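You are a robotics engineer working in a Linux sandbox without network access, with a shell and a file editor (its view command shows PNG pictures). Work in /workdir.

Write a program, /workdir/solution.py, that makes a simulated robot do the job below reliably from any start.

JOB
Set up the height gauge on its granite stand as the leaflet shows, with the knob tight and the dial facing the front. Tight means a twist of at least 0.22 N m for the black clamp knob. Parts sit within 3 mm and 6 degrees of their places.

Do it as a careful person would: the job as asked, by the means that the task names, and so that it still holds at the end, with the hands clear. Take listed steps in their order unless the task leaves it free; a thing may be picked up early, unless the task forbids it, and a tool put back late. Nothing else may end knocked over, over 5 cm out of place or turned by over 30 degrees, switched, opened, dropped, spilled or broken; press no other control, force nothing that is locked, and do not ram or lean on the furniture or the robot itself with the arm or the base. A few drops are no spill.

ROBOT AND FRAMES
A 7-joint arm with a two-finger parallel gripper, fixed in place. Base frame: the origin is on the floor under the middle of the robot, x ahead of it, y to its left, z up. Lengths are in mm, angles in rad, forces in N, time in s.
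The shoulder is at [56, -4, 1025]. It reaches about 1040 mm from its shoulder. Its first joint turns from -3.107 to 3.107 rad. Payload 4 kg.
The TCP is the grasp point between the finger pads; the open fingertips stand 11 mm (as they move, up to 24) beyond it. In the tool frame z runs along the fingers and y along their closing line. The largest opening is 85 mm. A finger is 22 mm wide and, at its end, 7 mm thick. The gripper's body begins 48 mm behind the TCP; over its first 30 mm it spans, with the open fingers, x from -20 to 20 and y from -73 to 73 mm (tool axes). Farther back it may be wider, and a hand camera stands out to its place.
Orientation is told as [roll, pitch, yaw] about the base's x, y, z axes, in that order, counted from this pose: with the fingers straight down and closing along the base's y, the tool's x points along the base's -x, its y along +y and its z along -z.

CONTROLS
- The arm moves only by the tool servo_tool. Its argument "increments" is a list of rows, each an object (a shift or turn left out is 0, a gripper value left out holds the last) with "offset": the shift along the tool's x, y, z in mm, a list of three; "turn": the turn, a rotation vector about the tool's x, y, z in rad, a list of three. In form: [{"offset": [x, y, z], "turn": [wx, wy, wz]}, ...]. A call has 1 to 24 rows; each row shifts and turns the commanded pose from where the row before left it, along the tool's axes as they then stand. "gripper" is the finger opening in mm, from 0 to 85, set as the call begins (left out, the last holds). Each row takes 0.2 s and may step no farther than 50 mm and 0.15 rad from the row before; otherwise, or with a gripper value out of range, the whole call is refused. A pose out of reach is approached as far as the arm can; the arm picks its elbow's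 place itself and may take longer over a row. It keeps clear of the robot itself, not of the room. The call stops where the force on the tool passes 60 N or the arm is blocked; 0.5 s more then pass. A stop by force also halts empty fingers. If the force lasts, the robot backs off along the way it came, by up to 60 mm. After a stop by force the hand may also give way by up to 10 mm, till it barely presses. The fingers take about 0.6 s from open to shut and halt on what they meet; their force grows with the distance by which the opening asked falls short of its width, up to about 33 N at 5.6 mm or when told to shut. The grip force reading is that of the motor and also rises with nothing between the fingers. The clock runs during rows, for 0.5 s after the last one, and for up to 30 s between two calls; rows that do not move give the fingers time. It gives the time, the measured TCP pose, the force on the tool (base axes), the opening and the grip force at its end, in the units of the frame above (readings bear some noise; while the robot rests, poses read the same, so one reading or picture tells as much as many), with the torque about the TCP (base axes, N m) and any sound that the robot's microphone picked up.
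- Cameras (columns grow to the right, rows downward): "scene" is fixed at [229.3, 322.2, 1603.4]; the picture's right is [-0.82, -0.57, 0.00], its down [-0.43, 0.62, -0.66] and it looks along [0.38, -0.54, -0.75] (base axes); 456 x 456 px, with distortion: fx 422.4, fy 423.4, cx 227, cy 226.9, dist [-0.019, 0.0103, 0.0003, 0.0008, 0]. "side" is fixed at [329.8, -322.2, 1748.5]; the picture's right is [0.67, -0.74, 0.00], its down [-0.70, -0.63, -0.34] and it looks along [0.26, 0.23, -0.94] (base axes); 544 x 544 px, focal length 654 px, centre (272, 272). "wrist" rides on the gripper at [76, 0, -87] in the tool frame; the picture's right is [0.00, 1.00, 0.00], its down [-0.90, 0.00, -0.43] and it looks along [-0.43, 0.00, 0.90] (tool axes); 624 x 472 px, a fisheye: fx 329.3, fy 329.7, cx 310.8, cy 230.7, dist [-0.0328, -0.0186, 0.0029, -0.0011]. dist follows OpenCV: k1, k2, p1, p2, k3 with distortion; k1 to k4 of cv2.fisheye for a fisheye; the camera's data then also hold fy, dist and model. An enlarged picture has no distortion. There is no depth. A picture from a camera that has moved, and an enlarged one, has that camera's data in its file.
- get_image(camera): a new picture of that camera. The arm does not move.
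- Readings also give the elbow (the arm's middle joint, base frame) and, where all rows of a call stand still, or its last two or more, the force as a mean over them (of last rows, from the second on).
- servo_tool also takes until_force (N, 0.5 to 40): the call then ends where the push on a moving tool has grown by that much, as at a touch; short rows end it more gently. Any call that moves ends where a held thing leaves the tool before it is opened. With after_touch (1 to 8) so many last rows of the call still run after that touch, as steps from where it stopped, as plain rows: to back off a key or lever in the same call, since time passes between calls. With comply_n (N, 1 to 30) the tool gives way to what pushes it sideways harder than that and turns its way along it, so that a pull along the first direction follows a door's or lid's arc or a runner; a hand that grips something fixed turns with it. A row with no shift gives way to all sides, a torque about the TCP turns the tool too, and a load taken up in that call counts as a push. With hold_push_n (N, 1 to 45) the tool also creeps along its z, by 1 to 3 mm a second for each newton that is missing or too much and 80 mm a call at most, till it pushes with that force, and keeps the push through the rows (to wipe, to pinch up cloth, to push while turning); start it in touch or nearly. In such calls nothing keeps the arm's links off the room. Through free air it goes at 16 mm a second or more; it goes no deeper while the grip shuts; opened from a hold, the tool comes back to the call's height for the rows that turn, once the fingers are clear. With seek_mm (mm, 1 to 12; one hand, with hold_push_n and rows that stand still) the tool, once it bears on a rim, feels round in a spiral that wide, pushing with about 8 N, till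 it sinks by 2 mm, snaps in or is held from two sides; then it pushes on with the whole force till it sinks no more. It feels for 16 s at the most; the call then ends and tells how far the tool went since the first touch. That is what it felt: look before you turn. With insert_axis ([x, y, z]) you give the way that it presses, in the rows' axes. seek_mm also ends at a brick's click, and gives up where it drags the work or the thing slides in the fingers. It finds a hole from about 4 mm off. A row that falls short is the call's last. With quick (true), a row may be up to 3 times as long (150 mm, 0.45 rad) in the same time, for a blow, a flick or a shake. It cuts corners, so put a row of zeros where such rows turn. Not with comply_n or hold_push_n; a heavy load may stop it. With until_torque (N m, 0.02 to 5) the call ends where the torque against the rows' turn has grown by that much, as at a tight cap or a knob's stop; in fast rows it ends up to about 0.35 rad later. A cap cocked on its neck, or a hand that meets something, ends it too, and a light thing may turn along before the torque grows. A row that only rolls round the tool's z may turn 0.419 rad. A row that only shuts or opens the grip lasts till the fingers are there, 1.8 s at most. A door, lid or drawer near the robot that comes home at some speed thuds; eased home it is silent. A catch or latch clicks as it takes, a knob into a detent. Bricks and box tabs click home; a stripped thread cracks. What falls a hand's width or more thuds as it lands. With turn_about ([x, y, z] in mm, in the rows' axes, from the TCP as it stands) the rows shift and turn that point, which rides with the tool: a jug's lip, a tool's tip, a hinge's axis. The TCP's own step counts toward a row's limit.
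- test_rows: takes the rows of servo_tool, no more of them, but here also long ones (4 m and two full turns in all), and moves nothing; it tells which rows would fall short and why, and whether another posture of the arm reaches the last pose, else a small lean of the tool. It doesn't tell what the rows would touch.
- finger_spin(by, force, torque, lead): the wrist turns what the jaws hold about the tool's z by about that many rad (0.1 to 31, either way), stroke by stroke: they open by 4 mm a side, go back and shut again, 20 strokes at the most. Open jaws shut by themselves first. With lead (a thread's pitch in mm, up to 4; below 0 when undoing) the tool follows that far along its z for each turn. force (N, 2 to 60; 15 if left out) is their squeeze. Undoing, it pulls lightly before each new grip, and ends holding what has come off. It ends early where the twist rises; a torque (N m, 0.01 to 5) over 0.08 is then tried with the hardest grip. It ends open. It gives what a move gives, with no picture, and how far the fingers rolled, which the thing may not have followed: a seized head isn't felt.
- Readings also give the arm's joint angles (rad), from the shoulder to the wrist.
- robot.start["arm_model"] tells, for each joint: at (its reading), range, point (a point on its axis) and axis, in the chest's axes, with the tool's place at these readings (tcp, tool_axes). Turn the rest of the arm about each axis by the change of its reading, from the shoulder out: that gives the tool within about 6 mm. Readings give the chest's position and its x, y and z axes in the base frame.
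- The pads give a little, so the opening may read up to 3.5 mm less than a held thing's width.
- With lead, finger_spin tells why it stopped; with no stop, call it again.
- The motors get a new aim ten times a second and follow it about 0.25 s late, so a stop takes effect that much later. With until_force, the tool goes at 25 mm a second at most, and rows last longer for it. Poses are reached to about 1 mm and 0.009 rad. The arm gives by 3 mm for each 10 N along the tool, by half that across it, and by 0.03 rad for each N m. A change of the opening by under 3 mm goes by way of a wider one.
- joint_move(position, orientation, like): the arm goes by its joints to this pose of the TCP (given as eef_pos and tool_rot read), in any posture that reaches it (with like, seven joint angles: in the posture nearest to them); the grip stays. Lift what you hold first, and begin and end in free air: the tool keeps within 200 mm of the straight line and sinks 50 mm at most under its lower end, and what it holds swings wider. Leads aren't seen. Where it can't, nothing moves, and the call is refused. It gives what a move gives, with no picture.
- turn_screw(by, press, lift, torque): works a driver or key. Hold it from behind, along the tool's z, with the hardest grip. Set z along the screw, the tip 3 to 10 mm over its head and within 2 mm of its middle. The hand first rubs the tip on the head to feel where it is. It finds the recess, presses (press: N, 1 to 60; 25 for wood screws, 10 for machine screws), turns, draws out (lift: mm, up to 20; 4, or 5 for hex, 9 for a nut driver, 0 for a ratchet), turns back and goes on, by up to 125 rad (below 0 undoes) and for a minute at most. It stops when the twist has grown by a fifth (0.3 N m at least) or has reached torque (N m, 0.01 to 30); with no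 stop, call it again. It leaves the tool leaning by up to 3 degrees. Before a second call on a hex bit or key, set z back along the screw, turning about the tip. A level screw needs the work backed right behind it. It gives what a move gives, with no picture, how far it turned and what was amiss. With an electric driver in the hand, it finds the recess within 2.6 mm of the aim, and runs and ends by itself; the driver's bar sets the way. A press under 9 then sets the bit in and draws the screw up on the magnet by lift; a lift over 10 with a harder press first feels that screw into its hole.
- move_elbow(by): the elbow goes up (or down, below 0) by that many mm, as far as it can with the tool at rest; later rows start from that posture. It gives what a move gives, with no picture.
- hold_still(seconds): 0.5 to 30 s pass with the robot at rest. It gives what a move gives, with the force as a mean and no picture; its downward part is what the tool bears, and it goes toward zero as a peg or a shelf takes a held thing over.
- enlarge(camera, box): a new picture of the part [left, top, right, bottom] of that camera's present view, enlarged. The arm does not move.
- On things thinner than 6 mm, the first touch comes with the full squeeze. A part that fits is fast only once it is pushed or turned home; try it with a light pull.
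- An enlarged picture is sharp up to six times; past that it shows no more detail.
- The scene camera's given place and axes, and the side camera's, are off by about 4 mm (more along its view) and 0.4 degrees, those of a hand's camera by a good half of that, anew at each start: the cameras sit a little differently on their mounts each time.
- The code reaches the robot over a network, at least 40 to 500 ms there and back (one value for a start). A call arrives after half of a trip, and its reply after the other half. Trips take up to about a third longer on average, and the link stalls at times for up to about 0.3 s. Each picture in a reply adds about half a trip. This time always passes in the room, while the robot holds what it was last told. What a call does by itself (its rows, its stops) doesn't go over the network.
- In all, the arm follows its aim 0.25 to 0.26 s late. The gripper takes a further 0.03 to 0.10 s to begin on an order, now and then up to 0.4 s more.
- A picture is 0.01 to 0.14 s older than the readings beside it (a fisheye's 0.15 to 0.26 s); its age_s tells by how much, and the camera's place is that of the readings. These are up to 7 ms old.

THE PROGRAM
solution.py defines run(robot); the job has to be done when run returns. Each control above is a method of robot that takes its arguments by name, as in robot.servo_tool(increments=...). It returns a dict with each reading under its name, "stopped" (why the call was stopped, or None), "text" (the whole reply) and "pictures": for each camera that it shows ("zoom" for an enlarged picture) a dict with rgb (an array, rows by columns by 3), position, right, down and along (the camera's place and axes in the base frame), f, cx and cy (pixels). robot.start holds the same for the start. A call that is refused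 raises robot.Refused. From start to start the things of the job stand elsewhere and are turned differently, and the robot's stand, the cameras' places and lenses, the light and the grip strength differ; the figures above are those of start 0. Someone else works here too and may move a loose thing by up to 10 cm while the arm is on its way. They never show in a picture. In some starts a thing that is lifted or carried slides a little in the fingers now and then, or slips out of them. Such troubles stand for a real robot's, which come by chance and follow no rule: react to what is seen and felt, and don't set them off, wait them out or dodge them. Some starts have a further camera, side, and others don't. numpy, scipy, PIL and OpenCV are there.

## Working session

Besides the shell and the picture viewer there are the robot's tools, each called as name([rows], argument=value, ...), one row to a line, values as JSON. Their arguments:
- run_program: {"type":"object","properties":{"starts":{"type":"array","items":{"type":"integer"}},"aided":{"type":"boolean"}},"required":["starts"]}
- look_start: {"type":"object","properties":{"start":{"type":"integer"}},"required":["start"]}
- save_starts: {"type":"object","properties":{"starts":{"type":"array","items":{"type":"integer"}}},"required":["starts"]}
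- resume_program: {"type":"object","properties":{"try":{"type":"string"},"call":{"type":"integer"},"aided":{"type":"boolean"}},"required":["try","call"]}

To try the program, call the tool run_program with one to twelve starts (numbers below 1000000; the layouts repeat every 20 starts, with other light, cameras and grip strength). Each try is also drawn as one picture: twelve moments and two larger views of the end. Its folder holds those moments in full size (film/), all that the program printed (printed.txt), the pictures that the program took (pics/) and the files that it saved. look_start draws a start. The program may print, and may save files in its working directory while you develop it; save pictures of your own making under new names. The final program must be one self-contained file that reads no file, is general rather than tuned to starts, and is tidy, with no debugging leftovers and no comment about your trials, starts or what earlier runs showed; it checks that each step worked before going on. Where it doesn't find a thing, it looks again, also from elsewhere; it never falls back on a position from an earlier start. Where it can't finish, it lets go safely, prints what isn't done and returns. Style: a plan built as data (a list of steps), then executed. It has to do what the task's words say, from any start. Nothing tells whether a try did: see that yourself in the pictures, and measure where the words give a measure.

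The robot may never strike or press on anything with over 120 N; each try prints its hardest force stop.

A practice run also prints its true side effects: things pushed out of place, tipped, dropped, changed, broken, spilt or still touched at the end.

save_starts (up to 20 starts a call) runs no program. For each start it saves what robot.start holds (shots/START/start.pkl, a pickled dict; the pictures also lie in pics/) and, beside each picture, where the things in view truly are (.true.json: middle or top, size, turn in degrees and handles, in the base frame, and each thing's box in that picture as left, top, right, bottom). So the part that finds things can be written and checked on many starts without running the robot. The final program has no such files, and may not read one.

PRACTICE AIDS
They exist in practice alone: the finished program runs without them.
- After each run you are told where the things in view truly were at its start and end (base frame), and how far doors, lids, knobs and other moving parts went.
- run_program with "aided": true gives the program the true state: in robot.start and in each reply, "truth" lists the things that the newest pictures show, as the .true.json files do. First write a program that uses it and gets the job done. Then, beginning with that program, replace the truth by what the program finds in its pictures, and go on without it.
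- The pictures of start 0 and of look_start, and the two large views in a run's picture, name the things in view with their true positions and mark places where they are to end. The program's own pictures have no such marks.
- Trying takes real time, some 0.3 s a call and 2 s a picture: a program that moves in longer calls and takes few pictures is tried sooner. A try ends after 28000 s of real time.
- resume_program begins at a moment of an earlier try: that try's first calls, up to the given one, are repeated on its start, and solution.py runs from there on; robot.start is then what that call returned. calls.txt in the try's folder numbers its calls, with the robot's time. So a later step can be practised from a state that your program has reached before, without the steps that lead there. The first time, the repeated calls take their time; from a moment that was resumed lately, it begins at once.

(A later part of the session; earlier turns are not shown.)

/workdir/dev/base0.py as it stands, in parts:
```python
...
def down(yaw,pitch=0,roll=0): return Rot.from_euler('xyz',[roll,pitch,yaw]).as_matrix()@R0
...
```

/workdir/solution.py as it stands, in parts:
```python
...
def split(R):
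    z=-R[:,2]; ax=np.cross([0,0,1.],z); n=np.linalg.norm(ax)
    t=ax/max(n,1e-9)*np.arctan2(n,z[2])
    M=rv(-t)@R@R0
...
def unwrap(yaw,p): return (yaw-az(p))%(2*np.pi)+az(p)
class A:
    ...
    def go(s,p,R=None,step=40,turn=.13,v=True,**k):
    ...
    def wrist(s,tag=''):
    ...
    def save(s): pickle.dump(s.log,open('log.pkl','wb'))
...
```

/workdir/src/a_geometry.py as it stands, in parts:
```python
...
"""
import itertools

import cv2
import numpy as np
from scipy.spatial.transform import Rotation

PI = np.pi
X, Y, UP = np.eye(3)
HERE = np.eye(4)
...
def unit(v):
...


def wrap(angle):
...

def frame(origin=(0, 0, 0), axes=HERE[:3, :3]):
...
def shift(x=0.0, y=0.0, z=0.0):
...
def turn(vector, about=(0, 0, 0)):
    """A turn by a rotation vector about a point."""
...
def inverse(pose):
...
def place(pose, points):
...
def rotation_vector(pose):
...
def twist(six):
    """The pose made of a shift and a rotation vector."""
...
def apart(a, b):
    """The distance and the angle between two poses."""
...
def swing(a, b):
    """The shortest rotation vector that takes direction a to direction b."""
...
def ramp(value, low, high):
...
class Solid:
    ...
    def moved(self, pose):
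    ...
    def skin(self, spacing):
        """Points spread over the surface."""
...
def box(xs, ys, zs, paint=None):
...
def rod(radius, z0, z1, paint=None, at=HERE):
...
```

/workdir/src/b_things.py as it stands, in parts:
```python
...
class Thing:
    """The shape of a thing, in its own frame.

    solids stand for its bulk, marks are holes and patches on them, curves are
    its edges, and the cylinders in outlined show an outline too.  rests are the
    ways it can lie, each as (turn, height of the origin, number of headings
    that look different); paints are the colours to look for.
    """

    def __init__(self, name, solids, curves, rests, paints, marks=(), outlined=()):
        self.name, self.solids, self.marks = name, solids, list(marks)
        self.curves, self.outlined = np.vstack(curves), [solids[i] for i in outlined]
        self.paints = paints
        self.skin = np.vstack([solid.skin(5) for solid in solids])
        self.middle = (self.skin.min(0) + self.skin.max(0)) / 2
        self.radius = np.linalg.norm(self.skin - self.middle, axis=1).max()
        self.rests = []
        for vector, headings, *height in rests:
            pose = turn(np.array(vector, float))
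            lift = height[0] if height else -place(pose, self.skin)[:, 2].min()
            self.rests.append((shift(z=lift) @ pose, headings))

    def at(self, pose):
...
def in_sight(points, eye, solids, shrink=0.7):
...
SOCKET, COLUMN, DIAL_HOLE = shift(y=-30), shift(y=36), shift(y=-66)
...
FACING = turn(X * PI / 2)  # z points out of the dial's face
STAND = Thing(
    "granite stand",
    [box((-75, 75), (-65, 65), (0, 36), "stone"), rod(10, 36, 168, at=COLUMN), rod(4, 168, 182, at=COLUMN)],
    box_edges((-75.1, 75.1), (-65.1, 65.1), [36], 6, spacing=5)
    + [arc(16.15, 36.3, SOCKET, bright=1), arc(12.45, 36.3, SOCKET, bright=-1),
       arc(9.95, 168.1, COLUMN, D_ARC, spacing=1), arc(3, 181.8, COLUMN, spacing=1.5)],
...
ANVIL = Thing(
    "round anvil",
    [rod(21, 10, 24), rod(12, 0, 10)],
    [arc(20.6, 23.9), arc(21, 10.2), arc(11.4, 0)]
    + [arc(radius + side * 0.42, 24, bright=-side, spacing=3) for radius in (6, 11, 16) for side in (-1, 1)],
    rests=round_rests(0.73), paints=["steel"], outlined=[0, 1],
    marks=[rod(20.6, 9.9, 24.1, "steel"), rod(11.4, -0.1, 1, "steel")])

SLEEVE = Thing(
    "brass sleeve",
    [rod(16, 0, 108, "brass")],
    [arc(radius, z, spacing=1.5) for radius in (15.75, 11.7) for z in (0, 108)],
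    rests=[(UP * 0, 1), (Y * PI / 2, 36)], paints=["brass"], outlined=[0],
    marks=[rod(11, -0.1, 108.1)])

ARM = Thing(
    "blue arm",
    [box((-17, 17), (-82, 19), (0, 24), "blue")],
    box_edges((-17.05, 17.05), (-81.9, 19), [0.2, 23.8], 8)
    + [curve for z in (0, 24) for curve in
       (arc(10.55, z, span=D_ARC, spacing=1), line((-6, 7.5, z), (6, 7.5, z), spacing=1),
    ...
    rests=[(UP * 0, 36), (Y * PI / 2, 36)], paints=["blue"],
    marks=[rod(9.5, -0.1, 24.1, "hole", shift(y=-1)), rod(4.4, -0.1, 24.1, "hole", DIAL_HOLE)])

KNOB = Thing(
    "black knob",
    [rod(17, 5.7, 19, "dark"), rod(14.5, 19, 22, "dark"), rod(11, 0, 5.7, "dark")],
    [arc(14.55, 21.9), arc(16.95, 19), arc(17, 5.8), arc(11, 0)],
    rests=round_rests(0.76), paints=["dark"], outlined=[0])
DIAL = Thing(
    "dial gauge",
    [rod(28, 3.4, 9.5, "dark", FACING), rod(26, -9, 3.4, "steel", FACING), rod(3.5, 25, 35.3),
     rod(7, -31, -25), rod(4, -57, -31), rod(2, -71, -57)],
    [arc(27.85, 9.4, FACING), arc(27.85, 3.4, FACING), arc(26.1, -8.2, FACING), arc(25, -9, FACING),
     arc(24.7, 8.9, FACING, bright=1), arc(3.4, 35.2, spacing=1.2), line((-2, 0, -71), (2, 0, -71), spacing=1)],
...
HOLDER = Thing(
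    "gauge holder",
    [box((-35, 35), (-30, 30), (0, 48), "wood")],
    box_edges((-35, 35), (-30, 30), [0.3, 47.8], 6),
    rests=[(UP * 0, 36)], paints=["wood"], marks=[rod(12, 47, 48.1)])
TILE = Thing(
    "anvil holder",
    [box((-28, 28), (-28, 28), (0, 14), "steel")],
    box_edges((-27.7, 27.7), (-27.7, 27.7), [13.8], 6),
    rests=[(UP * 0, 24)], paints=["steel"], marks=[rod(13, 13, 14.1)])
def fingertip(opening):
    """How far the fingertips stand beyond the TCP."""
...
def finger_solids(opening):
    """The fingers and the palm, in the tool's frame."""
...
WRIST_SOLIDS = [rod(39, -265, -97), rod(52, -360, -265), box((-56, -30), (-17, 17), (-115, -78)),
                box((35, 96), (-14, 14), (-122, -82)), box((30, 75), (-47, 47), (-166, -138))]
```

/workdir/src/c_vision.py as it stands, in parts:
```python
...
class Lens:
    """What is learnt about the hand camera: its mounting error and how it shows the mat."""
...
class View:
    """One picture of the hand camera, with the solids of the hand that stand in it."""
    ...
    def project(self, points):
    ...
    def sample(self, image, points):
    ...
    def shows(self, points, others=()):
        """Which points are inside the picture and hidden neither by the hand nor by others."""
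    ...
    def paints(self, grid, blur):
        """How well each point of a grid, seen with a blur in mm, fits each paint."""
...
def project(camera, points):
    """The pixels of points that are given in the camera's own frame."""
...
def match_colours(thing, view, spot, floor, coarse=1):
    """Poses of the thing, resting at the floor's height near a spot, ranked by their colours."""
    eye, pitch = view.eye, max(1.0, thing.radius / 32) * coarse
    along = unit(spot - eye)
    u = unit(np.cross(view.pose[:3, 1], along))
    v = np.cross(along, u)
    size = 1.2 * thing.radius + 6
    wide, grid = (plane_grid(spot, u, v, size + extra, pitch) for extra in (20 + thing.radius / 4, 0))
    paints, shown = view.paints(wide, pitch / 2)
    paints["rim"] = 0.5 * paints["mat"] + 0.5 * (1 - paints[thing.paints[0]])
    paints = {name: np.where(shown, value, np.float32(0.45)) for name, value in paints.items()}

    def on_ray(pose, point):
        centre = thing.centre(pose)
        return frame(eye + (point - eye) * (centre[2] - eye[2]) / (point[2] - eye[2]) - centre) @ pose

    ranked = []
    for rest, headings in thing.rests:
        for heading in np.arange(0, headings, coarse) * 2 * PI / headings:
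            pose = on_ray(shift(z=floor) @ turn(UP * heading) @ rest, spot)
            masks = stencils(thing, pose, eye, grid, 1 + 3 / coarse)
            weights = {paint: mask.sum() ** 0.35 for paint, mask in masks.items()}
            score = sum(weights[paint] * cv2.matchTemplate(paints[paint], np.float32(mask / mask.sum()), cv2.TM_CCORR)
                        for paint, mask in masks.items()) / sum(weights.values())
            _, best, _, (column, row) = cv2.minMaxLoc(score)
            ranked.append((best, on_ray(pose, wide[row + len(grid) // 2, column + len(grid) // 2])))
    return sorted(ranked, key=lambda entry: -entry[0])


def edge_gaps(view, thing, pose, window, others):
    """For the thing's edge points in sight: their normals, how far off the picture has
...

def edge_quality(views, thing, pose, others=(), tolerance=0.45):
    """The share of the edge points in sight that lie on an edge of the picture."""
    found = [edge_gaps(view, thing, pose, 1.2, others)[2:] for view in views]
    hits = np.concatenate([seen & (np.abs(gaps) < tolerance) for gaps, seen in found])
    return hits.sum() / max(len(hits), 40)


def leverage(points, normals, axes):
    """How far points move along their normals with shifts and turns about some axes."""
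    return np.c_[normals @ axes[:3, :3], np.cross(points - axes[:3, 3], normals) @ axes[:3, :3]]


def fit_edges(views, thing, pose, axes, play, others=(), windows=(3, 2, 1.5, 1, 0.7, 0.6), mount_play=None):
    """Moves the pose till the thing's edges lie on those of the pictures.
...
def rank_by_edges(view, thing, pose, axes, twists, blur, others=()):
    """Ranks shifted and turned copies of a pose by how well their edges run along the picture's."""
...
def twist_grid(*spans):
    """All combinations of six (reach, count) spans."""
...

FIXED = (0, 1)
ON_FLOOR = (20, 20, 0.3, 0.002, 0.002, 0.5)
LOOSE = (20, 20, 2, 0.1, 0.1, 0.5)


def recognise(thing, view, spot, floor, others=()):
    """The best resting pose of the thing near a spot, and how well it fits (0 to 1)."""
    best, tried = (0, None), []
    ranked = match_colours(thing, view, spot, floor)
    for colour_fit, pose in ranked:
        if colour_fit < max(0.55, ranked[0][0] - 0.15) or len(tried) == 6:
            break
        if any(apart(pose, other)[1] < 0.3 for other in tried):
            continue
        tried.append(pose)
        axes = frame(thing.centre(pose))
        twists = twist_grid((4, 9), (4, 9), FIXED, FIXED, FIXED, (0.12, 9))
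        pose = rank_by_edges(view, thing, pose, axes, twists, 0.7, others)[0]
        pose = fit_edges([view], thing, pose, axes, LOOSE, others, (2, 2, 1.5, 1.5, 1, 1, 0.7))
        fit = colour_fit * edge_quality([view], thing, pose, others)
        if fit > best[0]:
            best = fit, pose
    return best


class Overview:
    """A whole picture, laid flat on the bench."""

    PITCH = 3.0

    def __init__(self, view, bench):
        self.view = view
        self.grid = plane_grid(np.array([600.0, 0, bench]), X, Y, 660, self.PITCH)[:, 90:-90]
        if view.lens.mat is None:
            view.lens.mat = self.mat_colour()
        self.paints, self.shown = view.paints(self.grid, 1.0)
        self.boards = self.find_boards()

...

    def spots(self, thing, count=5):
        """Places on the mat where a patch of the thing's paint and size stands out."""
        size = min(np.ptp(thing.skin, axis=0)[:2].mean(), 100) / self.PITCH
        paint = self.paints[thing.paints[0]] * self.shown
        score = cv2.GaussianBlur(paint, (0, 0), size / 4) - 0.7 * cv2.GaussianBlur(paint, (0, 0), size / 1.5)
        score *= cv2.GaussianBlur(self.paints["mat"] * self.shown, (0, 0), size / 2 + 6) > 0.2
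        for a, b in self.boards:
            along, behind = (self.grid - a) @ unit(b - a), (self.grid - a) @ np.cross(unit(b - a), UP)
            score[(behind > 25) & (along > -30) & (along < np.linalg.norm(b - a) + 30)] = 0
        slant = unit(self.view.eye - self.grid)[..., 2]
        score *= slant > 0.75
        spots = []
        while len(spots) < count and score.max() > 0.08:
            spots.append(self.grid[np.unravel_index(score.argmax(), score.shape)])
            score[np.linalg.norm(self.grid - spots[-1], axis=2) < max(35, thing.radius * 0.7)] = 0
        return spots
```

View /workdir/pics/a.png

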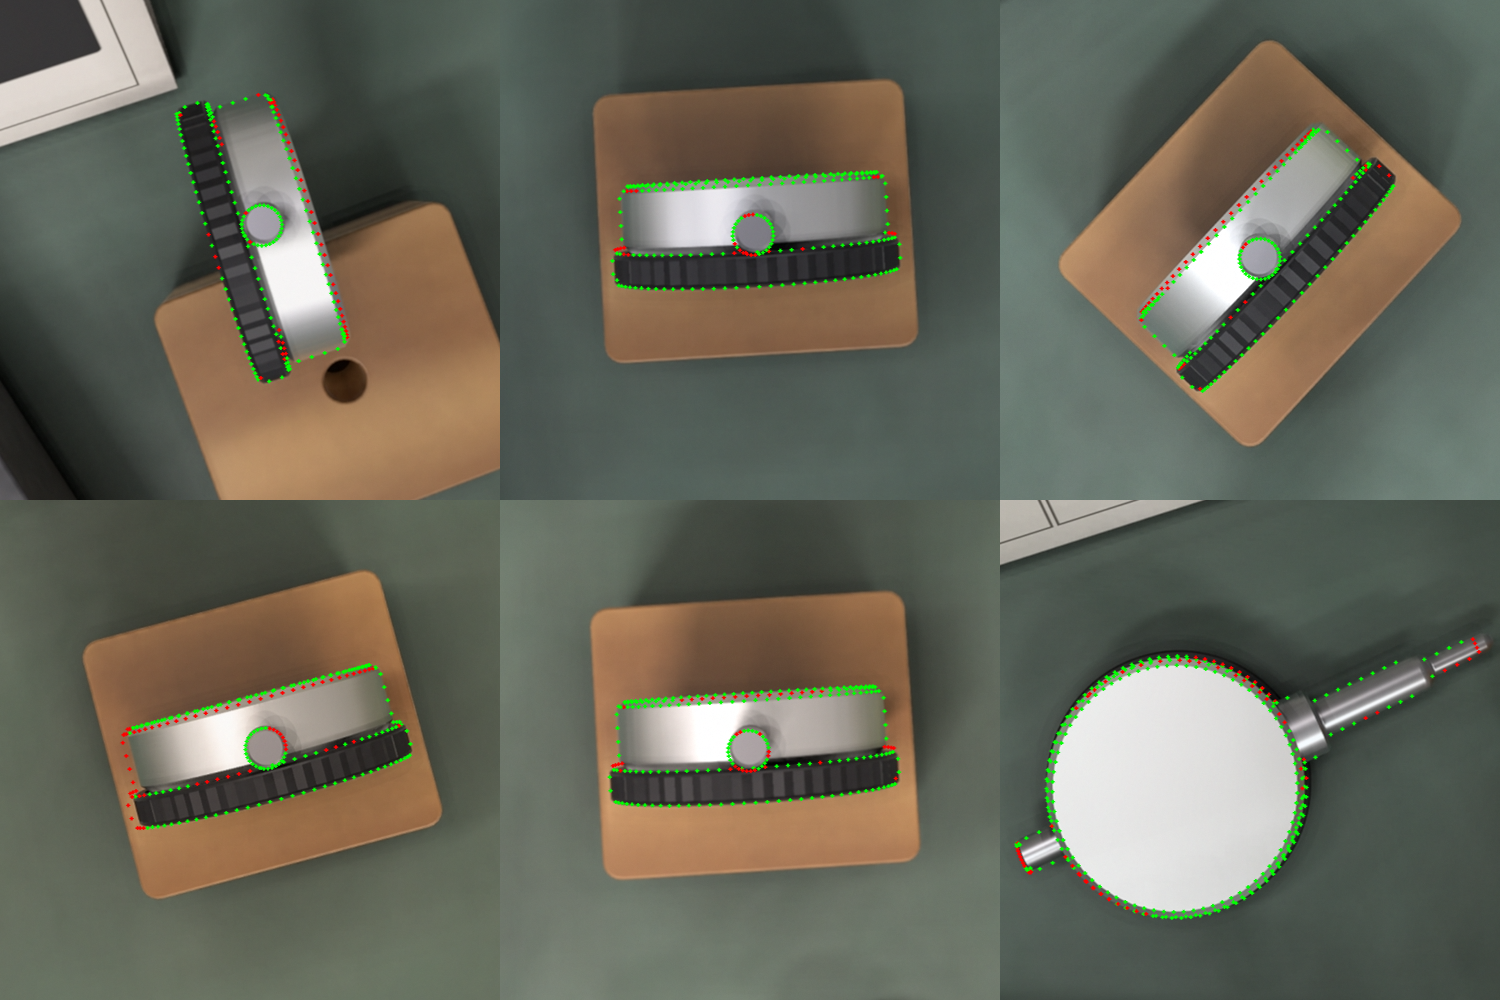

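```bash
cd /workdir; python - <<'E'
s=open('src/c_vision.py').read()
s=s.replace('''    paints["rim"] = 0.5 * paints["mat"] + 0.5 * (1 - paints[thing.paints[0]])
''','''    paints["rim"] = np.max([paints[name] for name in thing.grounds] + [0.5 - 0.5 * paints[thing.paint]], 0)
''')
s=s.replace('self.paints[thing.paints[0]]','self.paints[thing.paint]')
a=s.index('def edge_quality'); b=s.index('def leverage')
s=s[:a]+'''def edge_quality(view, thing, pose, others=()):
    """The share and the number of the edge points in sight that lie on an edge of the picture."""
    _, _, gaps, seen = edge_gaps(view, thing, pose, 1.2, others)
    hits = (seen & (np.abs(gaps) < 0.45)).sum()
    return hits / max(len(gaps), 40), hits


'''+s[b:]
a=s.index('FIXED = (0, 1)'); b=s.index('class Overview')
s=s[:a]+'''FIXED = (0, 1)
ON_FLOOR = (20, 20, 0.3, 0.002, 0.002, 0.5)
LOOSE = (20, 20, 2, 0.1, 0.1, 0.5)


def best_fit(view, thing, poses, axes, play, others):
    """Fits each of some poses; gives the one that explains most, with the share of its edges found."""
    fitted = [fit_edges([view], thing, pose, axes, play, others, (2, 2, 1.5, 1.5, 1, 1, 0.7)) for pose in poses]
    marks = [edge_quality(view, thing, pose, others) for pose in fitted]
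    best = np.argmax([share * hits ** 0.3 for share, hits in marks])
    return fitted[best], marks[best][0]


def refit(view, thing, pose, others, play=LOOSE, leeway=6):
    """Finds a resting thing close to a known pose."""
    axes, across = frame(thing.centre(pose)), (leeway, 2 * leeway + 1)
    twists = twist_grid(across, across, FIXED, FIXED, FIXED, (0.12, 9))
    return best_fit(view, thing, rank_by_edges(view, thing, pose, axes, twists, 0.7, others)[:2], axes, play, others)


def recognise(view, thing, spot, floor, others):
    """The best resting pose of the thing near a spot, and how well it fits (0 to 1)."""
    best, tried = (0, None, 0), []
    ranked = match_colours(thing, view, spot, floor)
    for colour_fit, pose in ranked:
        if colour_fit < max(0.6, ranked[0][0] - 0.15) or len(tried) == 6:
            break
        if all(apart(pose, other)[1] > 0.3 for other in tried):
            tried.append(pose)
            pose, share = refit(view, thing, pose, others, leeway=4)
            merit = colour_fit * share * edge_quality(view, thing, pose, others)[1] ** 0.3
            if merit > best[0]:
                best = merit, pose, colour_fit * share
    return best[1:]


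'''+s[b:]
a=s.index('    def spots(self')
s=s[:a]+'''    def spots(self, thing, known, count=5):
        """Places on the mat, off the known solids, where a patch of the thing's paint and size stands out."""
        size = min(np.ptp(thing.skin, axis=0)[:2].mean(), 100) / self.PITCH
        free = in_sight(self.grid.reshape(-1, 3), self.view.eye, known, -4).reshape(self.shown.shape)
        paint = self.paints[thing.paint] * self.shown * free
        score = cv2.GaussianBlur(paint, (0, 0), size / 4) - 0.7 * cv2.GaussianBlur(paint, (0, 0), size / 1.5)
        score *= cv2.GaussianBlur(self.paints["mat"] * self.shown, (0, 0), size / 2 + 6) > 0.2
        score *= unit(self.view.eye - self.grid)[..., 2] > 0.75
        for a, b in self.boards:
            along, behind = (self.grid - a) @ unit(b - a), (self.grid - a) @ np.cross(unit(b - a), UP)
            score[(behind > 25) & (along > -30) & (along < np.linalg.norm(b - a) + 30)] = 0
        spots = []
        while len(spots) < count and score.max() > 0.08:
            spots.append(self.grid[np.unravel_index(score.argmax(), score.shape)])
            score[np.linalg.norm(self.grid - spots[-1], axis=2) < max(35, thing.radius * 0.7)] = 0
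        return spots

'''
open('src/c_vision.py','w').write(s)

s=open('src/b_things.py').read()
s=s.replace('''    that look different); paints are the colours to look for.
    """

    def __init__(self, name, solids, curves, rests, paints, marks=(), outlined=()):
        self.name, self.solids, self.marks = name, solids, list(marks)
        self.curves, self.outlined = np.vstack(curves), [solids[i] for i in outlined]
        self.paints = paints
''','''    that look different).  paint is the colour to look for, grounds are those
    behind it.  A grip is (point held, heading of the closing line, width, how
    far the fingertips may pass the point).
    """

    def __init__(self, name, solids, curves, rests, paint, marks=(), outlined=(), grounds=("mat",), grips=()):
        self.name, self.solids, self.marks = name, solids, list(marks)
        self.curves, self.outlined = np.vstack(curves), [solids[i] for i in outlined]
        self.paint, self.grounds, self.grips = paint, grounds, grips
        self.is_round = rests[0][1] == 1
''')
for p in ('stone','steel','brass','blue','dark','wood'): s=s.replace('paints=["%s"]'%p,'paint="%s"'%p)
s=s.replace('''rod(11.4, -0.1, 1, "steel")])''','''rod(11.4, -0.1, 1, "steel")],
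    grips=[(UP * 18, 0, 42, (5.5, 3))])''')
s=s.replace('''    marks=[rod(11, -0.1, 108.1)])''','''    marks=[rod(11, -0.1, 108.1)], grips=[(UP * 96, 0, 32, (8, 3))])''')
s=s.replace('''rod(4.4, -0.1, 24.1, "hole", DIAL_HOLE)])''','''rod(4.4, -0.1, 24.1, "hole", DIAL_HOLE)],
    grips=[((0, -15, 12), side * PI / 2, 34, (8, 5, 2)) for side in (-1, 1)])''')
s=s.replace('''paint="dark", outlined=[0])''','''paint="dark", outlined=[0], grips=[(UP * 12, 0, 34, (7, 4))])''')
s=s.replace('''    paint="steel", outlined=[0, 1, 2, 3, 4, 5],
    marks=[rod(24.6, 9, 9.6, "steel", FACING), rod(3, -70, -26, "shiny")])''','''    paint="shiny", grounds=("mat", "wood"), outlined=[0, 1, 2, 3, 4, 5],
    marks=[rod(24.6, 9, 9.6, "steel", FACING), rod(3, -70, -26, "shiny")],
    grips=[(UP * 8, heading, 19, (12, 8)) for heading in (0, PI)]
    + [(Y * -5, side * PI / 2, 56, (9, 6, 3)) for side in (-1, 1)])''')
open('src/b_things.py','w').write(s)
s=open('src/a_geometry.py').read()
s=s.replace('''import itertools

import cv2
import numpy as np
''','''import functools
import itertools
from collections import namedtuple

import cv2
import numpy as np
from scipy.optimize import least_squares
''')
open('src/a_geometry.py','w').write(s)
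E
cat > src/d_motion.py <<'E'

# ---------------------------------------------------------------- moving

FINGERS_DOWN = frame(axes=np.diag([-1.0, 1, -1]))


class Trouble(Exception):
    """Something did not go as planned."""


def hand_pose(coordinates):
    """The pose of the tool from its place (3 numbers), its lean (2) and its yaw."""
    return frame(coordinates[:3]) @ turn(np.r_[coordinates[3:5], 0]) @ turn(UP * coordinates[5]) @ FINGERS_DOWN


def raised(pose, height):
    return shift(z=height) @ pose


def backed(pose, distance):
    return pose @ shift(z=-distance)


@functools.cache
def hand_skin(opening):
    """Points on the hand, in the tool's frame."""
    return np.vstack([solid.skin(6) for solid in finger_solids(opening)] + [s.skin(14) for s in WRIST_SOLIDS])


class Reach:
    """How the arm stands, elbow up, at a pose of the tool."""

    def __init__(self, start):
        points = np.array(start["arm_model"]["point"] + [start["arm_model"]["tcp"]])
        self.shoulder = np.r_[points[0, :2], points[1, 2]] + start["chest position"]
        self.upper, self.fore, self.wrist = np.linalg.norm(np.diff(points[1::2], axis=0), axis=1)
        self.longest = self.upper + self.fore

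    def to_wrist(self, pose):
        return pose[:3, 3] - self.wrist * pose[:3, 2] - self.shoulder

    def azimuth(self, point):
        return np.arctan2(*(point - self.shoulder)[1::-1])

    def posture(self, pose):
        """The stretch from shoulder to wrist, and the three angles of the wrist."""
        out = self.to_wrist(pose)
        stretch, side = np.linalg.norm(out), unit(np.cross(UP, out))
        cosine = np.clip((self.fore ** 2 + stretch ** 2 - self.upper ** 2) / (2 * self.fore * stretch), -1, 1)
        forearm = (cosine * out + np.sqrt(1 - cosine ** 2) * np.cross(side, out)) / stretch
        hinge = unit(np.cross(forearm, pose[:3, 2]))
        swivel, bend = np.arccos(np.clip([hinge @ side, forearm @ pose[:3, 2]], -1, 1))
        return stretch, swivel, bend, np.arctan2(hinge @ pose[:3, 0], -hinge @ pose[:3, 1])

    def strain(self, pose):
        """A cost: small where the arm is at ease, infinite where it can't go."""
        stretch, swivel, bend, roll = self.posture(pose)
        spare = self.longest - stretch
        if spare < 3 or stretch < 265 or swivel > 1.7 or not 0.12 < bend < 1.99 or abs(roll) > 2.85:
            return np.inf
        return (6 * ramp(spare, 25, 3) + 3 * ramp(bend, 0.3, 0.12) + 2 * ramp(swivel, 0.7, 1.7)
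                + 0.15 * abs(roll) + 3 * ramp(abs(roll), 2.3, 2.85))

    def coordinates(self, pose):
        """The numbers for hand_pose, with the yaw counted so that the wrist never winds past its stop."""
        lean = swing(-UP, pose[:3, 2])
        level = turn(-lean) @ pose @ FINGERS_DOWN
        rough = self.azimuth(self.shoulder + self.to_wrist(pose)) + PI + self.posture(pose)[3]
        return np.r_[pose[:3, 3], lean[:2], rough + wrap(np.arctan2(level[1, 0], level[0, 0]) - rough)]

    def within(self, pose, spare):
        """The pose, drawn level toward the shoulder or pushed off it as far as the arm needs."""
        out = self.to_wrist(pose)
        level = np.hypot(*out[:2])
        least, most = np.sqrt(np.maximum(np.array([270, self.longest - spare]) ** 2 - out[2] ** 2, 1))
        return frame(out * [1, 1, 0] * (np.clip(level, least, most) / level - 1)) @ pose


class Bench:
    """What is known of the bench: its height, the things on it and the leaflets behind them."""

    def __init__(self, height):
        self.height, self.poses, self.boards = height, {}, []

    def add_board(self, a, b):
        """A leaflet rises from its lower edge a to b, leaning away from the robot."""
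        axes = np.c_[np.cross(unit(b - a), UP), unit(b - a), UP]
        sheet = box((0, 60), (-15, np.linalg.norm(b - a) + 15), (0, 305))
        self.boards.append(sheet.moved(frame(a, axes) @ turn(Y * 0.42)))

    def solids(self, *but):
        return [solid for thing, pose in self.poses.items() if thing not in but for solid in thing.at(pose)]

    def room(self, points, *but):
        """The least distance, up to 40 mm, from some points to the bench and all that is on it."""
        least = min(40, points[:, 2].min() - self.height)
        middle = (points.min(0) + points.max(0))[None] / 2
        radius = np.linalg.norm(np.ptp(points, axis=0)) / 2
        for solid in self.solids(*but) + self.boards:
            if solid.distance(middle)[0] < radius + least:
                near = points[((points - solid.pose[:3, 3]) ** 2).sum(1) < (np.linalg.norm(solid.half) + 40) ** 2]
                least = min(least, solid.distance(near).min(initial=40))
        return least

    def way_out(self, thing, pose):
        """How far a thing has to rise from a pose to be clear of everything."""
        lift = 8
        while lift < 170 and self.room(place(raised(pose, lift), thing.skin), thing) < 6:
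            lift += 2
        return lift


class Hand:
    """The arm and its gripper.  aim is the pose that the motors are told, pose the one measured."""

    def __init__(self, robot, bench):
        self.robot, self.bench, self.reach = robot, bench, Reach(robot.start)
        self.note(robot.start)
        self.aim = self.pose
        self.load, self.load_pose = None, None

    def note(self, reply):
        axes = Rotation.from_euler("xyz", reply["tool_rot"]).as_matrix()
        self.pose = frame(reply["eef_pos"], axes) @ FINGERS_DOWN
        self.opening, self.force = reply["gripper_width"], np.array(reply["contact_force"])
        self.reply, self.at_rest = reply, False

    def rest(self):
        if not self.at_rest:
            self.note(self.robot.hold_still(seconds=0.5))
            self.at_rest = True

    def step_through(self, poses, **options):
        """One call that leads through some poses; tells whether it ran to its end."""
        steps = [inverse(a) @ b for a, b in zip([self.aim] + poses, poses)]
        rows = [{"offset": step[:3, 3].tolist(), "turn": rotation_vector(step).tolist()} for step in steps]
        self.note(self.robot.servo_tool(increments=rows, **options))
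        self.aim = self.pose if self.reply["stopped"] else poses[-1]
        return not self.reply["stopped"]

    def set_opening(self, opening):
        self.step_through([self.aim] * 3, gripper=float(min(opening, 85)))

    def line_to(self, start, goal, spare=3):
        """Poses at small steps from start to goal."""
        a, b = self.reach.coordinates(start), self.reach.coordinates(goal)
        count = int(max(np.linalg.norm((b - a)[:3]) / 16, np.linalg.norm((b - a)[3:]) / 0.06)) + 1
        return [self.reach.within(hand_pose(a + (b - a) * t), spare) for t in np.linspace(0, 1, count + 1)[1:]]

    def follow(self, path):
        """Goes along a line of poses, easing in and out."""
        for piece in np.array_split(np.arange(len(path)), (len(path) + 31) // 32):
            known = np.array([self.reach.coordinates(pose) for pose in [self.aim] + [path[i] for i in piece]])
            known[:, 5] = np.unwrap(known[:, 5])
            times = np.linspace(0, 1, min(int(0.7 * len(piece)) + 4, 25))[1:]
            marks = (3 - 2 * times) * times ** 2 * len(piece)
            eased = np.array([np.interp(marks, np.arange(len(known)), column) for column in known.T]).T
            if not self.step_through([hand_pose(row) for row in eased]):
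                raise Trouble(f"a move was stopped: {self.reply['stopped']}")

    def room(self, pose, *but):
        """How far the hand and its load would be from everything else."""
        points = hand_skin(round(self.opening))
        if self.load:
            points = np.vstack([points, place(self.load_pose, self.load.skin)])
        return self.bench.room(place(pose, points), *but)

    def route(self, goal):
        """Lines of poses that lead to the goal: straight, or up, across and down."""
        ends = self.aim, goal
        lowest = min(end[2, 3] for end in ends)
        tight = min(min(self.room(end) for end in ends) - 1.5, 8)
        spare = min(12, *(self.reach.longest - self.reach.posture(end)[0] for end in ends))
        best = np.inf, None
        for height in np.arange(lowest, max(lowest + 100, self.bench.height + 400), 35):
            tops = [self.reach.within(raised(end, height - end[2, 3]), spare) if height > end[2, 3] + 5 else end
                    for end in ends]
            corners = [ends[0], *tops, goal]
            legs = [self.line_to(a, b, spare) for a, b in zip(corners, corners[1:]) if a is not b]
            rooms = np.array([self.room(pose) for leg in legs for pose in leg])
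            crowding = (ramp(rooms, 30, 0) ** 3).sum()
            cost = crowding + 0.015 * len(rooms) + 100 * max(0, tight - rooms.min())
            if cost < best[0]:
                best = cost, legs, rooms.min()
            if cost > best[0] + 0.3 and best[2] > tight or crowding == 0:
                break
        if best[2] < min(tight, 1):
            raise Trouble("there is no free way")
        return best[1]

    def travel(self, goal):
        for leg in self.route(goal):
            self.follow(leg)
        if apart(self.pose, goal)[0] > 12:
            self.aim = self.pose
            raise Trouble("the arm fell short")

    def settle(self, goal, tolerance=0.25):
        """Corrects the aim till the measured pose is at the goal."""
        for attempt in range(8):
            error = inverse(self.pose) @ goal
            distance, angle = apart(HERE, error)
            if distance < tolerance * (1 + attempt / 8) and angle < tolerance / 80:
                return
            if distance > 40 or angle > 0.18:
                raise Trouble("the hand is far off its aim")
            step = twist(np.r_[error[:3, 3], rotation_vector(error)] * 0.75)
            if not self.step_through([self.aim @ step]):
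                raise Trouble(f"a move was stopped: {self.reply['stopped']}")

    def slide(self, vector, force, step=4):
        """Shifts the hand in short steps; tells whether it got there before meeting the force."""
        count = int(np.clip(np.ceil(np.linalg.norm(vector) / step), 1, 24))
        poses = [frame(vector * (i + 1) / count) @ self.aim for i in range(count)]
        return self.step_through(poses, until_force=force)

    def straighten(self, goal):
        """Rises clear and takes the posture with the elbow up at the goal."""
        if self.pose[2, 3] < goal[2, 3]:
            self.follow(self.line_to(self.aim, raised(self.aim, goal[2, 3] - self.aim[2, 3]), 20))
        angles = Rotation.from_matrix((goal @ FINGERS_DOWN)[:3, :3]).as_euler("xyz")
        self.note(self.robot.joint_move(position=goal[:3, 3].tolist(), orientation=angles.tolist(),
                                        like=[0, 0.2, 0, 1.4, 0, 1.5, 0]))
        self.aim = self.pose


class Camera:
    """Takes the pictures of the hand camera."""

    def __init__(self, robot, hand):
        self.robot, self.hand, self.lens = robot, hand, Lens()
        self.sample = robot.start["pictures"]["wrist"]
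        self.seat = inverse(hand.pose) @ View(self.sample, self.lens, []).given

    def view(self, picture):
        return View(picture, self.lens, [s.moved(self.hand.pose) for s in finger_solids(self.hand.opening)])

    def whole(self):
        self.hand.rest()
        return self.view(self.robot.get_image(camera="wrist")["pictures"]["wrist"])

    def close_up(self, points, margin):
        """An enlarged picture of some points and a margin in mm around them."""
        self.hand.rest()
        points = place(inverse(self.hand.pose @ self.seat), points)
        size = np.array(self.sample["rgb"].shape[1::-1])
        pixels = np.clip(project(self.sample, points), 0, size)
        border = margin * self.sample["f"] / np.linalg.norm(points.mean(0))
        side = int(np.clip(np.ptp(pixels, axis=0).max() + 2 * border, 100, size.min() - 2))
        corner = np.clip((pixels.min(0) + pixels.max(0) - side) / 2, 0, size - side).astype(int)
        reply = self.robot.enlarge(camera="wrist", box=[*corner.tolist(), *(corner + side).tolist()])
        return self.view(reply["pictures"]["zoom"])

    def viewpoint(self, thing, pose, distance, roll=0.0, lean=0.2):
        """A pose of the hand that shows the thing well, near to a wished roll and outward lean."""
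        reach, centre = self.hand.reach, thing.centre(pose)
        azimuth = reach.azimuth(centre)
        side = np.array([np.sin(azimuth), -np.cos(azimuth)])
        target = place(self.seat, np.array([0, -0.1, 1]) * distance)
        points, others = place(pose, thing.skin[::7]), self.hand.bench.solids(thing)
        options = []
        for yaw, tip, extra in itertools.product(np.linspace(-2, 2, 11), np.linspace(-0.15, 0.6, 6), (1, 1.3)):
            option = hand_pose(np.r_[centre, side * tip, azimuth + PI + yaw]) @ frame(-target * extra)
            hidden = 1 - in_sight(points, (option @ self.seat)[:3, 3], others).mean()
            options.append((reach.strain(option) + abs(yaw - roll) + 3 * abs(tip - lean) + 8 * hidden + 3 * extra, option))
        for cost, option in sorted(options, key=lambda entry: entry[0]):
            if cost < np.inf and self.hand.room(option) > 25:
                return option
        raise Trouble(f"the {thing.name} can't be looked at")

E
cat > src/e_job.py <<'E'

# ---------------------------------------------------------------- the job

BENCH_HEIGHT = 740  # a first guess; it is measured at the stand
LOOKOUTS = [hand_pose(np.array([x, y, z, 0, -lean, PI + yaw])) for x, y, z, lean, yaw in (
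    (440, 0, 1090, 0.44, 0), (440, -220, 1090, 0.44, 0), (440, 220, 1090, 0.44, 0),
    (620, -200, 1070, 0.44, -0.3), (620, 150, 1070, 0.44, 0.3), (360, -120, 1070, 0.1, 0), (360, 180, 1070, 0.1, 0))]
STAND_VIEWS = [(330, 0, 0.45), (280, 1.6, 0), (280, -1.6, 0), (240, 0, 0.15)]  # distance, roll, lean
FINGER_ROOM, APPROACH = 18, 55
TIGHT = 0.32

Move = namedtuple("Move", "cost width pick put")  # pick and put: the hand in the frame of the part


class Job:
    def __init__(self, robot):
        self.robot, self.bench = robot, Bench(BENCH_HEIGHT)
        self.hand = Hand(robot, self.bench)
        self.camera = Camera(robot, self.hand)
        self.poses = self.bench.poses

    # ---- finding things

    def survey(self):
        self.hand.straighten(hand_pose(np.array([440, 0, 1120, 0, 0, PI])))
        self.hand.set_opening(85)
        self.search([STAND, HOLDER, TILE, ARM, SLEEVE, ANVIL, KNOB, DIAL], least=3, optional=[HOLDER, TILE])

    def search(self, things, least=1, optional=()):
        """Looks from one lookout after another till the things are found."""
        for count, lookout in enumerate(LOOKOUTS, 1):
            self.hand.travel(lookout)
            overview = Overview(self.camera.whole(), self.bench.height)
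            if count <= least > 1:
                for ends in overview.boards:
                    self.bench.add_board(*ends)
            things = [thing for thing in things if not self.spot(thing, overview)]
            if count >= least and set(things) <= set(optional):
                return
        raise Trouble("not found: " + ", ".join(thing.name for thing in things if thing not in optional))

    def spot(self, thing, overview):
        """Tries the likeliest places of an overview for the thing, each in a close-up."""
        others, floor = self.bench.solids(thing), self.bench.height
        spots = overview.spots(thing, others)
        if thing is DIAL and HOLDER in self.poses:
            spots.append(place(self.poses[HOLDER], UP * 65))
        guesses = [match_colours(thing, overview.view, spot, floor, coarse=2)[0] for spot in spots]
        for colour_fit, guess in sorted(guesses, key=lambda entry: -entry[0])[:2]:
            if colour_fit > 0.72 and overview.view.shows(place(guess, thing.skin), others).mean() > 0.6:
                view = self.camera.close_up(place(guess, thing.skin), 35)
                pose, fit = recognise(view, thing, thing.centre(guess), floor, others)
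                if fit > (0.35 if thing is HOLDER else 0.55):
                    self.poses[thing] = pose
                    return True
        return False

    def measure(self, thing, play=LOOSE):
        """Fits a thing anew from where the hand is; tells whether it is still there."""
        pose, others = self.poses[thing], self.bench.solids(thing)
        if self.hand.load:
            others += self.hand.load.at(self.hand.pose @ self.hand.load_pose)
        self.view = self.camera.close_up(place(pose, thing.skin), 12)
        pose, share = refit(self.view, thing, pose, others, play)
        if share > 0.55:
            self.poses[thing] = pose
        return share > 0.55

    def calibrate(self):
        """Finds how the camera sits on the hand from several views of the stand."""
        lens, views, poses = self.camera.lens, [], []
        for distance, roll, lean in STAND_VIEWS:
            self.hand.travel(self.camera.viewpoint(STAND, self.poses[STAND], distance, roll, lean))
            if not self.measure(STAND, (20, 20, 10, 0.02, 0.02, 0.5)):
                self.search([STAND])
                raise Trouble("the stand was moved")
            views.append(self.view)
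            poses.append(inverse(self.view.pose) @ self.poses[STAND])

        def misfit(x):
            stand = frame(x[6:9]) @ turn(UP * x[9])
            errors = [inverse(stand) @ view.given @ twist(x[:6]) @ pose for view, pose in zip(views, poses)]
            return np.r_[x[:3] / 20, x[3:6] * 10, np.ravel([[e[:3, 3], rotation_vector(e) * 50] for e in errors])]

        stand = self.poses[STAND]
        x = least_squares(misfit, np.r_[np.zeros(6), stand[:3, 3], np.arctan2(stand[1, 0], stand[0, 0])]).x
        lens.mount, stand, others = twist(x[:6]), frame(x[6:9]) @ turn(UP * x[9]), self.bench.solids(STAND)
        stand = fit_edges(views, STAND, stand, stand, (20, 20, 5, 0.001, 0.001, 0.5), others,
                          (1.5, 1, 1, 0.7, 0.6, 0.6), mount_play=[2] * 3 + [0.005] * 3)
        if min(edge_quality(view, STAND, stand, others)[0] for view in views) < 0.55:
            raise Trouble("the views of the stand disagree")
        self.poses[STAND], self.bench.height = stand, stand[2, 3]

    def measure_load(self):
        """Fits the held part, which may have slid or tipped between the pads."""
        hand, part = self.hand, self.hand.load
        view = self.camera.close_up(place(hand.pose @ hand.load_pose, part.skin), 12)
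        pose, axes = hand.pose @ hand.load_pose, hand.pose @ shift(z=fingertip(hand.opening) - 10)
        twists = twist_grid((5, 11), FIXED, (10, 21), FIXED, (0.2, 21), FIXED)
        guesses = [pose] + rank_by_edges(view, part, pose, axes, twists, 0.6)
        pose, share = best_fit(view, part, guesses, axes, (5, 0.3, 5, 0.01, 0.1, 0.01), ())
        if share < 0.5:
            raise Trouble(f"the {part.name} is not seen in the hand")
        hand.load_pose = inverse(hand.pose) @ pose

    # ---- planning grips

    def effort(self, part, pose, hold, width, lift, bound):
        """The cheapest way to have the hand on the part at a pose: (cost, hand in the part's frame)."""
        spins = np.arange(24) * PI / 12 if part.is_round else [0]
        options = []
        for hold in [turn(UP * spin) @ hold for spin in spins]:
            grip = pose @ hold
            stops = [grip, backed(grip, APPROACH), raised(grip, lift)]
            if grip[2, 2] < -0.2 and abs(grip[2, 1]) < 0.15:
                options.append((max(map(self.hand.reach.strain, stops)) + 10 * abs(grip[2, 1]), hold, stops))
        best = bound, None
        for strain, hold, stops in sorted(options, key=lambda entry: entry[0]):
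            if strain >= best[0]:
                break
            wide = hand_skin(min(width + FINGER_ROOM, 85))
            points = np.vstack([wide, hand_skin(width)])
            tips = points[:, 2] > -12
            tip_room = min(self.bench.room(place(stop, points[tips]), part) for stop in stops[:2])
            room = min(self.bench.room(place(stop, points[~tips]), part) for stop in stops)
            own = min(s.distance(place(hold, wide[wide[:, 2] < -44])).min() for s in part.solids)
            cost = strain + 4 * ramp(room, 20, 2)
            if min(tip_room, room - 1, own - 2) > 1.2 and cost < best[0]:
                best = cost, hold
        return best

    def plan_move(self, part, target):
        """The easiest grip that can both take the part and bring it to the target, or None."""
        source, holds = self.poses[part], []
        lifts = [self.bench.way_out(part, pose) for pose in (source, target)]
        for point, heading, width, depths in part.grips:
            for lean, depth in itertools.product(np.radians(np.arange(-135, 136, 7.5)), depths):
                hold = frame(point) @ turn(UP * heading) @ turn(Y * lean) @ FINGERS_DOWN
                cost = 4 * abs(lean) + 0.25 * (depths[0] - depth) + width / 25
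                holds.append((cost, width, backed(hold, fingertip(width) - depth)))
        best = Move(np.inf, None, None, None)
        for cost, width, hold in sorted(holds, key=lambda entry: entry[0]):
            if cost >= best.cost:
                break
            pick_cost, pick = self.effort(part, source, hold, width, lifts[0], best.cost - cost)
            if pick is not None:
                put_cost, put = self.effort(part, target, hold, width, lifts[1], best.cost - cost - pick_cost)
                if put is not None:
                    best = Move(cost + pick_cost + put_cost, width, pick, put)
        return best if best.width else None

    # ---- handling the parts

    def seat_of(self, part):
        if part is DIAL:
            return frame(place(self.poses[ARM] @ DIAL_HOLE, UP * 55), self.poses[STAND][:3, :3])
        return self.poses[STAND] @ SEATS[part]

    def is_seated(self, part):
        error = inverse(self.seat_of(part)) @ self.poses[part]
        angle = np.linalg.norm(swing(UP, error[:3, 2]) if part.is_round else rotation_vector(error))
        return np.linalg.norm(error[:3, 3]) < 2 and angle < 0.07

    def pick(self, part, move):
        hand = self.hand
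        hand.set_opening(move.width + FINGER_ROOM)
        before = self.poses[part]
        hand.travel(backed(before @ move.pick, APPROACH))
        if not self.measure(part):
            self.search([part])
            raise Trouble(f"the {part.name} was moved")
        grip = self.poses[part] @ move.pick
        hand.follow(hand.line_to(hand.aim, backed(grip, APPROACH - 15)))
        hand.settle(backed(grip, APPROACH - 15), 0.6)
        if not hand.slide(grip[:3, 3] - hand.pose[:3, 3], 6):
            raise Trouble(f"the fingers met something on the way to the {part.name}")
        hand.settle(grip, 0.4)
        hand.set_opening(0)
        if not -4.5 < hand.opening - move.width < 2:
            raise Trouble(f"the fingers missed the {part.name}")
        lift = self.bench.way_out(part, self.poses[part])
        hand.load, hand.load_pose = part, move.pick_inverse if False else inverse(move.pick)
        del self.poses[part]
        hand.follow(hand.line_to(hand.aim, raised(hand.aim, lift)))
        self.measure_load()
        if part.is_round:
            hand.load_pose = hand.load_pose @ move.pick @ inverse(move.put)

    def insert(self, part, entry):
        """Lowers the held part to its seat, which it enters that many mm higher."""
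        hand = self.hand
        lift = self.bench.way_out(part, self.seat_of(part))
        hand.travel(raised(self.seat_of(part), lift) @ inverse(hand.load_pose))
        self.measure_load()
        if not self.measure(STAND, ON_FLOOR):
            raise Trouble("the stand was moved")
        if part is DIAL:
            self.measure(ARM, ON_FLOOR)
        goal = self.seat_of(part) @ inverse(hand.load_pose)
        hand.settle(raised(goal, lift), 0.6)
        hand.slide(UP * (entry + 3 - lift), 6)
        hand.settle(raised(goal, entry + 3))
        hand.slide(UP * -8, 6, step=1)
        hand.slide(UP * (goal[2, 3] - hand.pose[2, 3] - 4), 8)
        self.poses[part] = hand.pose @ hand.load_pose

    def release(self, move):
        hand = self.hand
        hand.set_opening(move.width + FINGER_ROOM)
        hand.load = None
        hand.follow(hand.line_to(hand.aim, backed(hand.aim, APPROACH)))

    def fit(self, part, entry):
        move = self.plan_move(part, self.seat_of(part))
        if not move:
            raise Trouble(f"no grip brings the {part.name} to its place")
        self.pick(part, move)
        self.insert(part, entry)
        if part is KNOB:
            self.hand.note(self.robot.finger_spin(by=31, force=25, torque=TIGHT, lead=1.25))
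            for _ in range(3):
                if self.hand.reply["stopped"]: break
                self.hand.note(self.robot.finger_spin(by=31, force=25, torque=TIGHT, lead=1.25))
            self.hand.aim = self.hand.pose
            self.poses[part] = self.seat_of(part)
        self.release(move)
        self.measure(part)


SEATS = {ANVIL: SOCKET @ shift(z=26.4), SLEEVE: COLUMN @ shift(z=36), ARM: COLUMN @ shift(z=144),
         KNOB: COLUMN @ shift(z=168)}

PLAN = [
    ("find the parts", Job.survey, ()),
    ("measure the stand", Job.calibrate, ()),
    ("put the anvil into the socket", Job.fit, (ANVIL, 10)),
    ("put the sleeve over the column", Job.fit, (SLEEVE, 132)),
    ("put the arm onto the column", Job.fit, (ARM, 24)),
    ("screw the knob tight", Job.fit, (KNOB, 14)),
    ("put the dial gauge into the arm", Job.fit, (DIAL, 40)),
]


def run(robot):
    job = Job(robot)
    for name, action, arguments in PLAN:
        for attempt in range(2):
            try:
                action(job, *arguments)
                break
            except Trouble as trouble:
                print(f"{name}: {trouble}")
                if job.hand.load: return
        else:
            return
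E
cat > dev/debug.py <<'E'


# ======== DEBUG WRAPPER (not part of the final program)
import time as _time, pickle as _pickle, traceback as _tb
from PIL import Image as _Image
np.set_printoptions(suppress=True, linewidth=200, precision=2)
_log = open('log.txt', 'w'); _S = dict(T={}, clock=0, n=0, pics=0, job=None)
_N = {STAND:'granite gauge stand',ANVIL:'round anvil',ARM:'blue gauge arm',KNOB:'black clamp knob',DIAL:'dial gauge',SLEEVE:'brass height sleeve',HOLDER:'gauge holder',TILE:'anvil holder'}
def _L(*a): print('%3d %6.1f' % (_S['n'], _S['clock']), *a, file=_log, flush=True)
_print = print
def print(*a, **k):
    _print(*a, **k)
    if 'file' not in k: _L('PRINT', *a)
def _desc(th, pose):
    if pose is None: return 'None'
    s = '%s yaw %.1f tilt %.1f' % (th.centre(pose), np.degrees(np.arctan2(pose[1,0], pose[0,0])), np.degrees(np.arccos(min(1, pose[2,2]))))
    t = _S['T'].get(_N[th])
    if t: s += ' | true %s %s %s' % (t['centre'], t['yaw'], t['tilt'])
    return s
class _Robot:
    def __init__(s, r): s._r = r; s.start = r.start; s.Refused = r.Refused; s._take(r.start)
    def _take(s, r):
        if r.get('truth'): _S['T'].update({t['name']: t for t in r['truth']})
        _S['clock'] = r.get('clock', _S['clock'])
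    def __getattr__(s, name):
        f = getattr(s._r, name)
        def g(**k):
            r = f(**k); _S['n'] += 1; s._take(r)
            if name not in ('enlarge', 'get_image', 'hold_still') and 'eef_pos' in r:
                kk = {a: (len(b) if a == 'increments' else b) for a, b in k.items()}
                _L('   .', name[:6], *kk.items(), 'p', r['eef_pos'], 'F', r['contact_force'], 'T', r['wrist_torque'], 'w', r['gripper_width'], 'q', np.round(r['joint angles'], 1), r['stopped'] or '')
                if name == 'finger_spin' or 'seek_mm' in k or r['stopped'] or 'sound' in r['text'].lower() or 'heard' in r['text'].lower(): _L('   TEXT', {a: b for a, b in r.items() if a not in ('pictures','truth','text','eef_pos','tool_rot','contact_force','wrist_torque','joint angles','elbow','chest position','chest axes','clock')}, r['text'].split('clock')[0][:400].replace('\n', ' / '))
            return r
        return g
def _draw(view, thing, pose, others, tag):
    im = np.array(view.picture['rgb']).copy()
    if pose is not None:
        pts, n, g, seen = edge_gaps(view, thing, pose, 1.2, others)
        for p, ok in zip(view.project(pts), seen & (np.abs(g) < .45)): cv2.circle(im, (int(p[0]*16), int(p[1]*16)), 18, (0,255,0) if ok else (255,0,0), -1, cv2.LINE_AA, 4)
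    name = 'f%03d_%s_%s' % (_S['n'], thing.name.split()[-1], tag)
    cv2.putText(im, name, (5, 20), 0, .7, (255, 255, 0), 2)
    _Image.fromarray(im).save(name + '.jpg', quality=85)
    if _S.get('dump'): _pickle.dump(dict(picture=view.picture, mount=view.lens.mount, mat=view.lens.mat, hand=[(s.pose, s.half, s.is_round) for s in view.hand], others=[(s.pose, s.half, s.is_round) for s in others], pose=pose, thing=thing.name, handpose=_S['job'].hand.pose, T=dict(_S['T'])), open(name + '.pkl', 'wb'))
_recognise, _best_fit = recognise, best_fit
def recognise(view, thing, spot, floor, others):
    _S['quiet'] = True
    pose, fit = _recognise(view, thing, spot, floor, others); _S['quiet'] = False
    _L('recognise', thing.name, '%.2f' % fit, _desc(thing, pose)); _draw(view, thing, pose, others, 'rec')
    return pose, fit
def best_fit(view, thing, poses, axes, play, others):
    pose, share = _best_fit(view, thing, poses, axes, play, others)
    if not _S.get('quiet'):
        _L('fit', thing.name, '%.2f n %d' % (share, edge_quality(view, thing, pose, others)[1]), _desc(thing, pose)); _draw(view, thing, pose, others, 'fit')
    return pose, share
def _wrap(cls, name, after=None):
    if not hasattr(cls, name): return
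    f = getattr(cls, name)
    def g(self, *a, **k):
        t = _time.process_time()
        _L('>>', name, *[x.name if isinstance(x, Thing) else x for x in a if isinstance(x, (Thing, int, float))])
        r = f(self, *a, **k)
        if after: _L('<<', name, after(self, a, r), 'cpu %.1f' % (_time.process_time() - t))
        return r
    setattr(cls, name, g)
def _six(p): return '%s %s' % (p[:3, 3], np.degrees(rotation_vector(p)))
_wrap(Job, 'calibrate', lambda s, a, r: 'mount %s bench %.2f %s' % (_six(s.camera.lens.mount), s.bench.height, _desc(STAND, s.poses[STAND])))
_wrap(Job, 'plan_move', lambda s, a, r: r and 'cost %.2f w %d pick %s %s put %s %s' % (r.cost, r.width, s.hand.reach.coordinates(s.poses[a[0]] @ r.pick), np.array(s.hand.reach.posture(s.poses[a[0]] @ r.pick)), s.hand.reach.coordinates(a[1] @ r.put), np.array(s.hand.reach.posture(a[1] @ r.put))))
_ml = Job.measure_load
def _measure_load(self, *a, **k):
    b = self.hand.load_pose; r = _ml(self, *a, **k)
    if self.hand.load: _L('load change in tool frame', place(self.hand.load_pose, self.hand.load.middle) - place(b, self.hand.load.middle), np.degrees(rotation_vector(self.hand.load_pose @ inverse(b))))
    return r
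Job.measure_load = _measure_load
_settle = Hand.settle
def _dsettle(self, goal, *a, **k):
    n = _S['n']; e0 = self.pose[:3, 3] - goal[:3, 3]; r = _settle(self, goal, *a, **k)
    _L('settled in', _S['n'] - n, 'from', e0, 'to', self.pose[:3, 3] - goal[:3, 3], np.degrees(rotation_vector(self.pose @ inverse(goal))), 'aim off', self.aim[:3, 3] - self.pose[:3, 3])
    return r
Hand.settle = _dsettle
for _n in ('pick', 'insert', 'release', 'search', 'tighten', 'put_down', 'recover', 'let_go', 'find'): _wrap(Job, _n)
_init = Job.__init__
def _dinit(self, robot): _S['job'] = self; _init(self, robot)
Job.__init__ = _dinit
_run = run
def run(robot):
    try: _run(_Robot(robot))
    except Exception:
        _L(_tb.format_exc()); _print(_tb.format_exc()[-600:])
    j = _S['job']
    for th in (ANVIL, SLEEVE, ARM, KNOB, DIAL):
        try: _L('END', th.name, _six(inverse(j.seat_of(th)) @ j.poses[th]))
        except KeyError: pass
    _L('cpu', _time.process_time())
E
cat > build.sh <<'E'
#!/bin/bash
# ./build.sh [final|dump]
cd /workdir
cat src/a_geometry.py src/b_things.py src/c_vision.py src/d_motion.py src/e_job.py > solution.py
if [ "$1" != final ]; then cat dev/debug.py >> solution.py; fi
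if [ "$1" = dump ]; then echo "_S['dump'] = True" >> solution.py; fi
python -m py_compile solution.py && wc -l solution.py
E
chmod +x build.sh; ./build.sh dump
```

```text
1253 solution.py
```

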